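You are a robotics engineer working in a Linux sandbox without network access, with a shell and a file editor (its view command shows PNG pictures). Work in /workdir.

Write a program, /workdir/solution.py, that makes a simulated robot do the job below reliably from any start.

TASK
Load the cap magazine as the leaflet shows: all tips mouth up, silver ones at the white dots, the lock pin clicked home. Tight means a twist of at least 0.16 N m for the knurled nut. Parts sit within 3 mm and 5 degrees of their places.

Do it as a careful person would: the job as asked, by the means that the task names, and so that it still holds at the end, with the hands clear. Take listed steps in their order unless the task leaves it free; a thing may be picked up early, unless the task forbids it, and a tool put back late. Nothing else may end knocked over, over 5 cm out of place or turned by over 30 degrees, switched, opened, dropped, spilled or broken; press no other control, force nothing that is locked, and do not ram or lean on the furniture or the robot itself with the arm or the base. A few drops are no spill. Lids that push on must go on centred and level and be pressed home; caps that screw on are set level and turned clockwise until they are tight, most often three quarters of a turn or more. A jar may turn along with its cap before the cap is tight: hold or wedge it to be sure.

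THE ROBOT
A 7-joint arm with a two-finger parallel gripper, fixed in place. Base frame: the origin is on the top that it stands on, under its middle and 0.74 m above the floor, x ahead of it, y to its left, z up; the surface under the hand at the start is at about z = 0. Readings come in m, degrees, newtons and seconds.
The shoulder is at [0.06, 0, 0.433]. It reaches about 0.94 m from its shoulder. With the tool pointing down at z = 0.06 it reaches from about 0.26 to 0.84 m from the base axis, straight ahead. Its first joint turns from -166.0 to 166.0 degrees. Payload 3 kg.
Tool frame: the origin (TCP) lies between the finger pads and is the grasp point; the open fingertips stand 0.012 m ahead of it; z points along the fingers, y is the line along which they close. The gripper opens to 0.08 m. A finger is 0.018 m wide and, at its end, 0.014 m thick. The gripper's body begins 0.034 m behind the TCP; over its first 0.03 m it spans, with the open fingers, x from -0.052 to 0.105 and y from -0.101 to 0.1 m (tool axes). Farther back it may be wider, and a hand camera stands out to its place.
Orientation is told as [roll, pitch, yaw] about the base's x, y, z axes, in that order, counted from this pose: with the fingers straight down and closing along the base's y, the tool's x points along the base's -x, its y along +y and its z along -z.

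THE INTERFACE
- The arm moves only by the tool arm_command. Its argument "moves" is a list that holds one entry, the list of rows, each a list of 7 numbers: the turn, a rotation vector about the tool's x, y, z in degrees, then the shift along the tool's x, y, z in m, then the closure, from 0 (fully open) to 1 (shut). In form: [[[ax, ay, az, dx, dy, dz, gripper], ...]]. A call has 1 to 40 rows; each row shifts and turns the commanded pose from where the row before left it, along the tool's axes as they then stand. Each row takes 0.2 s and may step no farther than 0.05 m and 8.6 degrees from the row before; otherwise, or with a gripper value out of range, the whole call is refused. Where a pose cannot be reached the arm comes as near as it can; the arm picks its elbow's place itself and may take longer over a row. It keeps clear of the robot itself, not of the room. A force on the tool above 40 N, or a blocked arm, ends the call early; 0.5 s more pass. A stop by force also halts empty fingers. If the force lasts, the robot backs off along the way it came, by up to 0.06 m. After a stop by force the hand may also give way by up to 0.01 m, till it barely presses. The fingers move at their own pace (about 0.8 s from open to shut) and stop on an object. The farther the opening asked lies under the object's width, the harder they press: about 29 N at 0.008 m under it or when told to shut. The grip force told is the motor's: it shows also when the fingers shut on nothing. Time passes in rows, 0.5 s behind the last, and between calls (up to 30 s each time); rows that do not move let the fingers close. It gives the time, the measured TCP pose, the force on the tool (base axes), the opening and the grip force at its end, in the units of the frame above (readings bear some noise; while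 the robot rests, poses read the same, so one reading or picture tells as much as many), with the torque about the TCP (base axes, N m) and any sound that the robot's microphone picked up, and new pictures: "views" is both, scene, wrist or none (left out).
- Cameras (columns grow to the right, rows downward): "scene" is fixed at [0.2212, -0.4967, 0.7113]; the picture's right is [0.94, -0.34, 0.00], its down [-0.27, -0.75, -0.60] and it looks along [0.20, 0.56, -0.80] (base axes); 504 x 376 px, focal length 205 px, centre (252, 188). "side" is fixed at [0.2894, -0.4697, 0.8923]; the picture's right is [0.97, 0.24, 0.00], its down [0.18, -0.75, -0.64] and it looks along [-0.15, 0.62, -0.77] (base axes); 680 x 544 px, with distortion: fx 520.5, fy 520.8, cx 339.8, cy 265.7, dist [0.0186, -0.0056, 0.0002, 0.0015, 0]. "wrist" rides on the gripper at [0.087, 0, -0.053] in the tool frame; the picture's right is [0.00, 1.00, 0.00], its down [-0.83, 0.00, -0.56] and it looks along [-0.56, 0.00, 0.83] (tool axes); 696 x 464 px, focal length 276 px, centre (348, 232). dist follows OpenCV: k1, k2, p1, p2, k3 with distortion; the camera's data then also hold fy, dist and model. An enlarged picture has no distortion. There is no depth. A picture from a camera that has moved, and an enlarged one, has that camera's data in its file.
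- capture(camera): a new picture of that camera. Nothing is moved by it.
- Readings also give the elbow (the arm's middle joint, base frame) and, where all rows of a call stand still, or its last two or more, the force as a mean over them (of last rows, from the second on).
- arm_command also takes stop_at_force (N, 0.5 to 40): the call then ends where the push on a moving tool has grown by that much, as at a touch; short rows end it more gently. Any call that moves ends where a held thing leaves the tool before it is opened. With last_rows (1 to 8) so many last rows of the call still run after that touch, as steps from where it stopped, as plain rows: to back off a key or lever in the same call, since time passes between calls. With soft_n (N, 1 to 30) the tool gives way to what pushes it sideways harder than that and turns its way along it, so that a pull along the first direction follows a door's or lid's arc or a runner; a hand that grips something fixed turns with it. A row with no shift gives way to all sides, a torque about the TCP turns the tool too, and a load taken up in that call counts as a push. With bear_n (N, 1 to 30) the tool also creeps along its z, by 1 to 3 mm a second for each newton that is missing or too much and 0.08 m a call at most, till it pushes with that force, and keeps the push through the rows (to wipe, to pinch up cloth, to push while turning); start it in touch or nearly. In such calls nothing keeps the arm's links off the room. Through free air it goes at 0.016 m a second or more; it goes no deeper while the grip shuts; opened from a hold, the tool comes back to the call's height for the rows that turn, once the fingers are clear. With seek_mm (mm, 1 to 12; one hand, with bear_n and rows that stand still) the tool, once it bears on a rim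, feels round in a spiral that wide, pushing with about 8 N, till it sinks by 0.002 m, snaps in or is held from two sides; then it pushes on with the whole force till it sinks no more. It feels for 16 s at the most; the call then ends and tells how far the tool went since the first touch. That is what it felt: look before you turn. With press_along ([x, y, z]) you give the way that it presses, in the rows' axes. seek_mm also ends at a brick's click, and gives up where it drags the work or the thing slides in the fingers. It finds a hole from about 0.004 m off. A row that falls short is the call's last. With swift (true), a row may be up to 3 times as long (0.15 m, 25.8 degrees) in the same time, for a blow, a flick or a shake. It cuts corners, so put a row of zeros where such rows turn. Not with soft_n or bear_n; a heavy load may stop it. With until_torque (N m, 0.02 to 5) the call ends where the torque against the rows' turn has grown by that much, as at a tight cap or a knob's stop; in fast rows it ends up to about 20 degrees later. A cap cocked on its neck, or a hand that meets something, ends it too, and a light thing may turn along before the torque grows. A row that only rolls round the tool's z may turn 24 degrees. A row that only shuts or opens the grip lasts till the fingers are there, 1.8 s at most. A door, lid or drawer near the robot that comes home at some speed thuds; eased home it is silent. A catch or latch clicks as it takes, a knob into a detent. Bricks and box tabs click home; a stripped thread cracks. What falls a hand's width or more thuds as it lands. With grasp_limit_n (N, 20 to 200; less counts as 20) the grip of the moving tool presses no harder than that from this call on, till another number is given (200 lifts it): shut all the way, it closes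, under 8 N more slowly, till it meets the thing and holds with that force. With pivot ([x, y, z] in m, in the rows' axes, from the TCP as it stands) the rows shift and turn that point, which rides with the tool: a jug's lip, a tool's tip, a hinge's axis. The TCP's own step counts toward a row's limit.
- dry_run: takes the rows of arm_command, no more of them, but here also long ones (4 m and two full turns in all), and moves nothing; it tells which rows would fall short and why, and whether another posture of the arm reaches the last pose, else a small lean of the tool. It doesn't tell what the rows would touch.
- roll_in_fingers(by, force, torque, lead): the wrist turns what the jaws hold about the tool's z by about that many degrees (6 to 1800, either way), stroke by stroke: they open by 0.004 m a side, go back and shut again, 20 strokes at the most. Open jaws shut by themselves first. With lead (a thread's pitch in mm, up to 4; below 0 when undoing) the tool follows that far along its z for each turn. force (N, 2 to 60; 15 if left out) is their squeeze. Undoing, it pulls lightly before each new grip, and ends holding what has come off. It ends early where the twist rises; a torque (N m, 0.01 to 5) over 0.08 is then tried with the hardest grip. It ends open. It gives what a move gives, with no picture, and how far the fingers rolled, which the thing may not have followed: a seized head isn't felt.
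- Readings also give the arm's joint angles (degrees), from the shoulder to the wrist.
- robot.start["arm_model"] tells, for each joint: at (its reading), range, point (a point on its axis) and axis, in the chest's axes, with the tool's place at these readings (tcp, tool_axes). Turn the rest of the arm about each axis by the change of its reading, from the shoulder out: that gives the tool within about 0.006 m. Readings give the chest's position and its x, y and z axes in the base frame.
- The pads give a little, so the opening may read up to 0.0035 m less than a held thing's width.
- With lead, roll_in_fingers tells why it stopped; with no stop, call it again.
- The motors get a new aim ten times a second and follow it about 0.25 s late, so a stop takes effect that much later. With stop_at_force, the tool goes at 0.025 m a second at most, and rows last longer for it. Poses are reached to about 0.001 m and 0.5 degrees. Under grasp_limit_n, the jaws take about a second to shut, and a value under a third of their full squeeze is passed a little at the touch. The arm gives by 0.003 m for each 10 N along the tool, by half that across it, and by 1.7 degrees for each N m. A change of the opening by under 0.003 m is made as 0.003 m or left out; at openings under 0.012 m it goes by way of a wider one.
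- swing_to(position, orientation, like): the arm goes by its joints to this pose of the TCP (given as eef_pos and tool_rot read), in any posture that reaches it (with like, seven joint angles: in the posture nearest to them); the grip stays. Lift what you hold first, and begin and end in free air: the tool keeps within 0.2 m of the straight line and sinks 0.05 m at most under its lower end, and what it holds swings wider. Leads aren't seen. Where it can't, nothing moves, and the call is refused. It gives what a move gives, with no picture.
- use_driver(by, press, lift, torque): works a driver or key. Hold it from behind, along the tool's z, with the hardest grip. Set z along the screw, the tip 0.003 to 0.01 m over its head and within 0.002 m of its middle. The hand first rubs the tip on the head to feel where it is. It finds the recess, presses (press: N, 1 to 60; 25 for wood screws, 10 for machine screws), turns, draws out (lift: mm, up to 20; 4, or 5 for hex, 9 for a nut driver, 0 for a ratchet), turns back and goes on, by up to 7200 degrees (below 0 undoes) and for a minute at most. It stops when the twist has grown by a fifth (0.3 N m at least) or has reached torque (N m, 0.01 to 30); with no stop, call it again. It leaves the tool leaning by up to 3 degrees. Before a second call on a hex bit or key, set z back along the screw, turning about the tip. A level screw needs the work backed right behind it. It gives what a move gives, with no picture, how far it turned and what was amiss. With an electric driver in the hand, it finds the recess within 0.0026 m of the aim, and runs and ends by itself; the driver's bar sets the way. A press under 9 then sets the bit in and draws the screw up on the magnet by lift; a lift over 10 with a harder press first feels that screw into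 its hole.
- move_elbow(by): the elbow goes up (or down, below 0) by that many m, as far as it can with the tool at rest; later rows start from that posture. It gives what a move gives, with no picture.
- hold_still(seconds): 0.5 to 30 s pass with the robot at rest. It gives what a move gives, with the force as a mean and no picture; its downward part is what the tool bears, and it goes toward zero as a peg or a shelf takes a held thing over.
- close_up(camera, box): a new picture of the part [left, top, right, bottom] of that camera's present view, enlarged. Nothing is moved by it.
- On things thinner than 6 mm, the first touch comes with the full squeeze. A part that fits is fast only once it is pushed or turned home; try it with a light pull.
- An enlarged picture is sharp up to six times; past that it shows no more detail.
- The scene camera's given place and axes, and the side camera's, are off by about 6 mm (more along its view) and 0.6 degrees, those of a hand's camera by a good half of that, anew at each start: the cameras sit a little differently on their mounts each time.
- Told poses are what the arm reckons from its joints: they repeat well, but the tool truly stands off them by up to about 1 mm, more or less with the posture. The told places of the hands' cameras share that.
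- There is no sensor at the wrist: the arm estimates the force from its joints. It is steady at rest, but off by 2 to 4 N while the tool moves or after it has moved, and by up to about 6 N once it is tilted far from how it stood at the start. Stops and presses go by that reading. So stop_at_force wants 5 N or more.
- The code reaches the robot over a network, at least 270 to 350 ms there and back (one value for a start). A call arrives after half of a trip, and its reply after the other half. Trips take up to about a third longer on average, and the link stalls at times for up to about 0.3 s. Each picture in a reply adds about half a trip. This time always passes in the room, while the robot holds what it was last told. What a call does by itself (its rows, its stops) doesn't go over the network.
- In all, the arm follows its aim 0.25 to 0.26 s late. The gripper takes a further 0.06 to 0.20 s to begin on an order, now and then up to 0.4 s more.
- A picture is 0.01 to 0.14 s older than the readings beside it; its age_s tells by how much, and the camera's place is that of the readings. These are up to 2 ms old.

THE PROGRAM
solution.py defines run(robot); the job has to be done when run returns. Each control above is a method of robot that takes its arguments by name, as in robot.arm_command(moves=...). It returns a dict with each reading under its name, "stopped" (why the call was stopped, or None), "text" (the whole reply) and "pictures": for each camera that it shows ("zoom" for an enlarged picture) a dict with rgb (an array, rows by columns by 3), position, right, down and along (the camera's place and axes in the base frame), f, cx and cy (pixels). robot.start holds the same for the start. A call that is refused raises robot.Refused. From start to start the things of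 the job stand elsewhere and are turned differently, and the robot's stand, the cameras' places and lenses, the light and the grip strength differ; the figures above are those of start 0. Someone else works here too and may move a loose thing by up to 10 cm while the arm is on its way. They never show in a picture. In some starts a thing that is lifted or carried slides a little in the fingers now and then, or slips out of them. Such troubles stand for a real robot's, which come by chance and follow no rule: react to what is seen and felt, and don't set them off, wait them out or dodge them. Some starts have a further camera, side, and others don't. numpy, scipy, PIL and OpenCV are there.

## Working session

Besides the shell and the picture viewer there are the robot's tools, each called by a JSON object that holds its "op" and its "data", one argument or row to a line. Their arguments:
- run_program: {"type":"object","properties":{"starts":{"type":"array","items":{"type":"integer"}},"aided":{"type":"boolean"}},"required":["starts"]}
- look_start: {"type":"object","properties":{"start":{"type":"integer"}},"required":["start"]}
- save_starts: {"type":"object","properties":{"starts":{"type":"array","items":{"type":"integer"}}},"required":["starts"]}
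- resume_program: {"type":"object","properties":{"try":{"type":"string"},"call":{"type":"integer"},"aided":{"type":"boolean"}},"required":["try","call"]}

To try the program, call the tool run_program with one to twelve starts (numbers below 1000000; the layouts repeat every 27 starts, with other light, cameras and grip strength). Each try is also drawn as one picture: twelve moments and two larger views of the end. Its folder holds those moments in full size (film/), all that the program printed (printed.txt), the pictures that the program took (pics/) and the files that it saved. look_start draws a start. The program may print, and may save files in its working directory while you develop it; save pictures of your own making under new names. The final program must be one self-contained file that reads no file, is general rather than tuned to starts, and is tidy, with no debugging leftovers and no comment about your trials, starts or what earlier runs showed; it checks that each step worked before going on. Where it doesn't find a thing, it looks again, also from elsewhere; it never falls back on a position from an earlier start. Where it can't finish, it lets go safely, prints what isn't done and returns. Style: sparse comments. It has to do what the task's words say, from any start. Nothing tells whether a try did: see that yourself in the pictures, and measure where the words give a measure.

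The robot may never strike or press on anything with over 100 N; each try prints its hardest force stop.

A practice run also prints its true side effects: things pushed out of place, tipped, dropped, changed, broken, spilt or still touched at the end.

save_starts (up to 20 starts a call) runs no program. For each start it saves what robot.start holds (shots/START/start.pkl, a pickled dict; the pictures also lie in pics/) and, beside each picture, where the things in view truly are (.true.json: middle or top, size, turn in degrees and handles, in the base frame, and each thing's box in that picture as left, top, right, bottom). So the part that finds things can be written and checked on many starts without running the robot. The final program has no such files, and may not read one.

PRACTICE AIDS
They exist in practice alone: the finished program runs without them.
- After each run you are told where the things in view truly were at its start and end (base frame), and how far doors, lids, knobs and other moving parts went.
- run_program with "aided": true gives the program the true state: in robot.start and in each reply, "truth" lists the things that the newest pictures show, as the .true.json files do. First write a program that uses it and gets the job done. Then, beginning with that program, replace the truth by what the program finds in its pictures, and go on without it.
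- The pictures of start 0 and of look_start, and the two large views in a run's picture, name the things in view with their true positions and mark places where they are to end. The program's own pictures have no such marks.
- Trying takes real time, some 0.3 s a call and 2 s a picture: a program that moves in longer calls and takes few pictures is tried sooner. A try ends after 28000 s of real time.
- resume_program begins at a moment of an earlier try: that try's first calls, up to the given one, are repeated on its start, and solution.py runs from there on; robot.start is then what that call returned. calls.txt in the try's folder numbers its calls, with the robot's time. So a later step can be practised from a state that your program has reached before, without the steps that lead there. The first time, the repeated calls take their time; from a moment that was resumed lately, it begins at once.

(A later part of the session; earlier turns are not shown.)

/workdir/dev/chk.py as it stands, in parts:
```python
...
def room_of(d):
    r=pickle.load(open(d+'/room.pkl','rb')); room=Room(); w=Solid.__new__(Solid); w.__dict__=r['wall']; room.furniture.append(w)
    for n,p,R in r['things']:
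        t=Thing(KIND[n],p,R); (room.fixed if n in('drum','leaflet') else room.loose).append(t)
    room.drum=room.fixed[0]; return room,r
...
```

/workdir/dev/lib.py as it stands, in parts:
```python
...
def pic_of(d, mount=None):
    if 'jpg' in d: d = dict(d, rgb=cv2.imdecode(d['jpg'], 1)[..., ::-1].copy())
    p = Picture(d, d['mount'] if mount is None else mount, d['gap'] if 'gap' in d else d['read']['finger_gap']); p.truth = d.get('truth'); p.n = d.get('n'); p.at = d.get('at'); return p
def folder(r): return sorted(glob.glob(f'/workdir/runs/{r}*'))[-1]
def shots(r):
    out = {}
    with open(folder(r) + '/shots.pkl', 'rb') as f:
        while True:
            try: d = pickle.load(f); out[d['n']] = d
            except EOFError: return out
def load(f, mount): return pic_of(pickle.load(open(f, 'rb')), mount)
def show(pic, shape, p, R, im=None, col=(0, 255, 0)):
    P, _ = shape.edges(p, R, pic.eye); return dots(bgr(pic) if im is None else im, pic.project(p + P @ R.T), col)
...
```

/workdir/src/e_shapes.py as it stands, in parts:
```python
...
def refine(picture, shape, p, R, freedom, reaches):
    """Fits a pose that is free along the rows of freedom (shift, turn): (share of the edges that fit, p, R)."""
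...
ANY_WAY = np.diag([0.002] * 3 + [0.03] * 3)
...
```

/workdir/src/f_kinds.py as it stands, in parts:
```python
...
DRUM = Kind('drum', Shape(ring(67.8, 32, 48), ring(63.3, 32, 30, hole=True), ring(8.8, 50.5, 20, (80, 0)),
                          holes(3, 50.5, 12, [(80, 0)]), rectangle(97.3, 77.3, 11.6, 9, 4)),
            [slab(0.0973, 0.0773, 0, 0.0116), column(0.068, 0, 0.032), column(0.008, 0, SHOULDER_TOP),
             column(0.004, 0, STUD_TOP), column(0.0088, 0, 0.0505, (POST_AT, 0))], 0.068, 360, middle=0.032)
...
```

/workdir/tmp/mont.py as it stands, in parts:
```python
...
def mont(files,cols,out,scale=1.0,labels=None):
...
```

```bash
cd /workdir && cat > tmp/t1.py <<'E'
exec(open('dev/chk.py').read().split("if __name__")[0])
for k in (23,25,12): 
    w=pickle.load(open(f'shots/{k}/start.pkl','rb'))['pictures']['wrist']; print({a:b for a,b in w.items() if a!='rgb'})
ims=[]
for r in ('025_start25',):
    S=shots(r); room,rr=room_of(folder(r)); d=room.drum
    for n in S:
        if S[n]['radius']==0.11:
            p=pic_of(S[n],np.zeros(6)); sh,P,R=refine(p,DRUM.shape,d.p,d.R,ANY_WAY,(.008,.006,.004,.002,.001,.0007)); print(n,round(sh,2),P*1000,np.degrees(Rotation.from_matrix(d.R.T@R).as_rotvec()), p.f, p.middle)
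            ims.append(show(p,DRUM.shape,P,R))
mont(ims[:6],3,'tmp/a.png',0.75)
E
python3 tmp/t1.py; grep -c differs runs/025_*/log.txt runs/024*/log.txt
```

```text
{'position': array([0.3557, 0.3   , 0.426 ]), 'right': array([-0.0007,  1.    , -0.    ]), 'down': array([0.8255, 0.0006, 0.5644]), 'along': array([ 0.5644,  0.0004, -0.8255]), 'f': 275.9, 'cx': 348.0, 'cy': 232.0, 'age_s': 0.026}
{'position': array([ 0.3119, -0.363 ,  0.3255]), 'right': array([-0.002 ,  1.    , -0.0003]), 'down': array([0.8269, 0.0018, 0.5624]), 'along': array([ 0.5624,  0.0008, -0.8269]), 'f': 275.9, 'cx': 348.0, 'cy': 232.0, 'age_s': 0.038}
{'position': array([0.0915, 0.4521, 0.3389]), 'right': array([-0.0004,  1.    ,  0.0025]), 'down': array([ 0.8269, -0.0011,  0.5623]), 'along': array([ 0.5623,  0.0022, -0.8269]), 'f': 275.9, 'cx': 348.0, 'cy': 232.0, 'age_s': 0.028}
9 0.99 [334.3858 -49.9954  -6.3409] [-0.4031 -0.0924 -0.412 ] 1090.9 [344.  645.2]
12 0.96 [333.8982 -52.5703  -7.2045] [-0.5649  0.0796 -0.2532] 547.0 [347.  200.3]
16 0.91 [337.4684 -53.5519  -7.0308] [-0.275   0.2852  0.0022] 357.6 [347.4 254. ]
19 0.9 [336.5607 -50.8894  -6.9707] [-0.0549 -0.365  -0.2481] 358.6 [347.4 254.7]
23 0.87 [335.2859 -54.4116  -6.589 ] [-0.0013  0.4192 -0.2534] 358.2 [348.  254.7]
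26 0.95 [333.7552 -52.9052  -6.5719] [ 0.2626  0.1946 -0.2609] 356.6 [347.4 254.6]
29 0.88 [335.5798 -51.2046  -7.1754] [-0.1805  0.5083 -0.4294] 544.7 [348.  199.4]
runs/025_start15/log.txt:0
runs/025_start23/log.txt:37
runs/025_start25/log.txt:1
runs/025_start5/log.txt:1
runs/024_start39/log.txt:0
```

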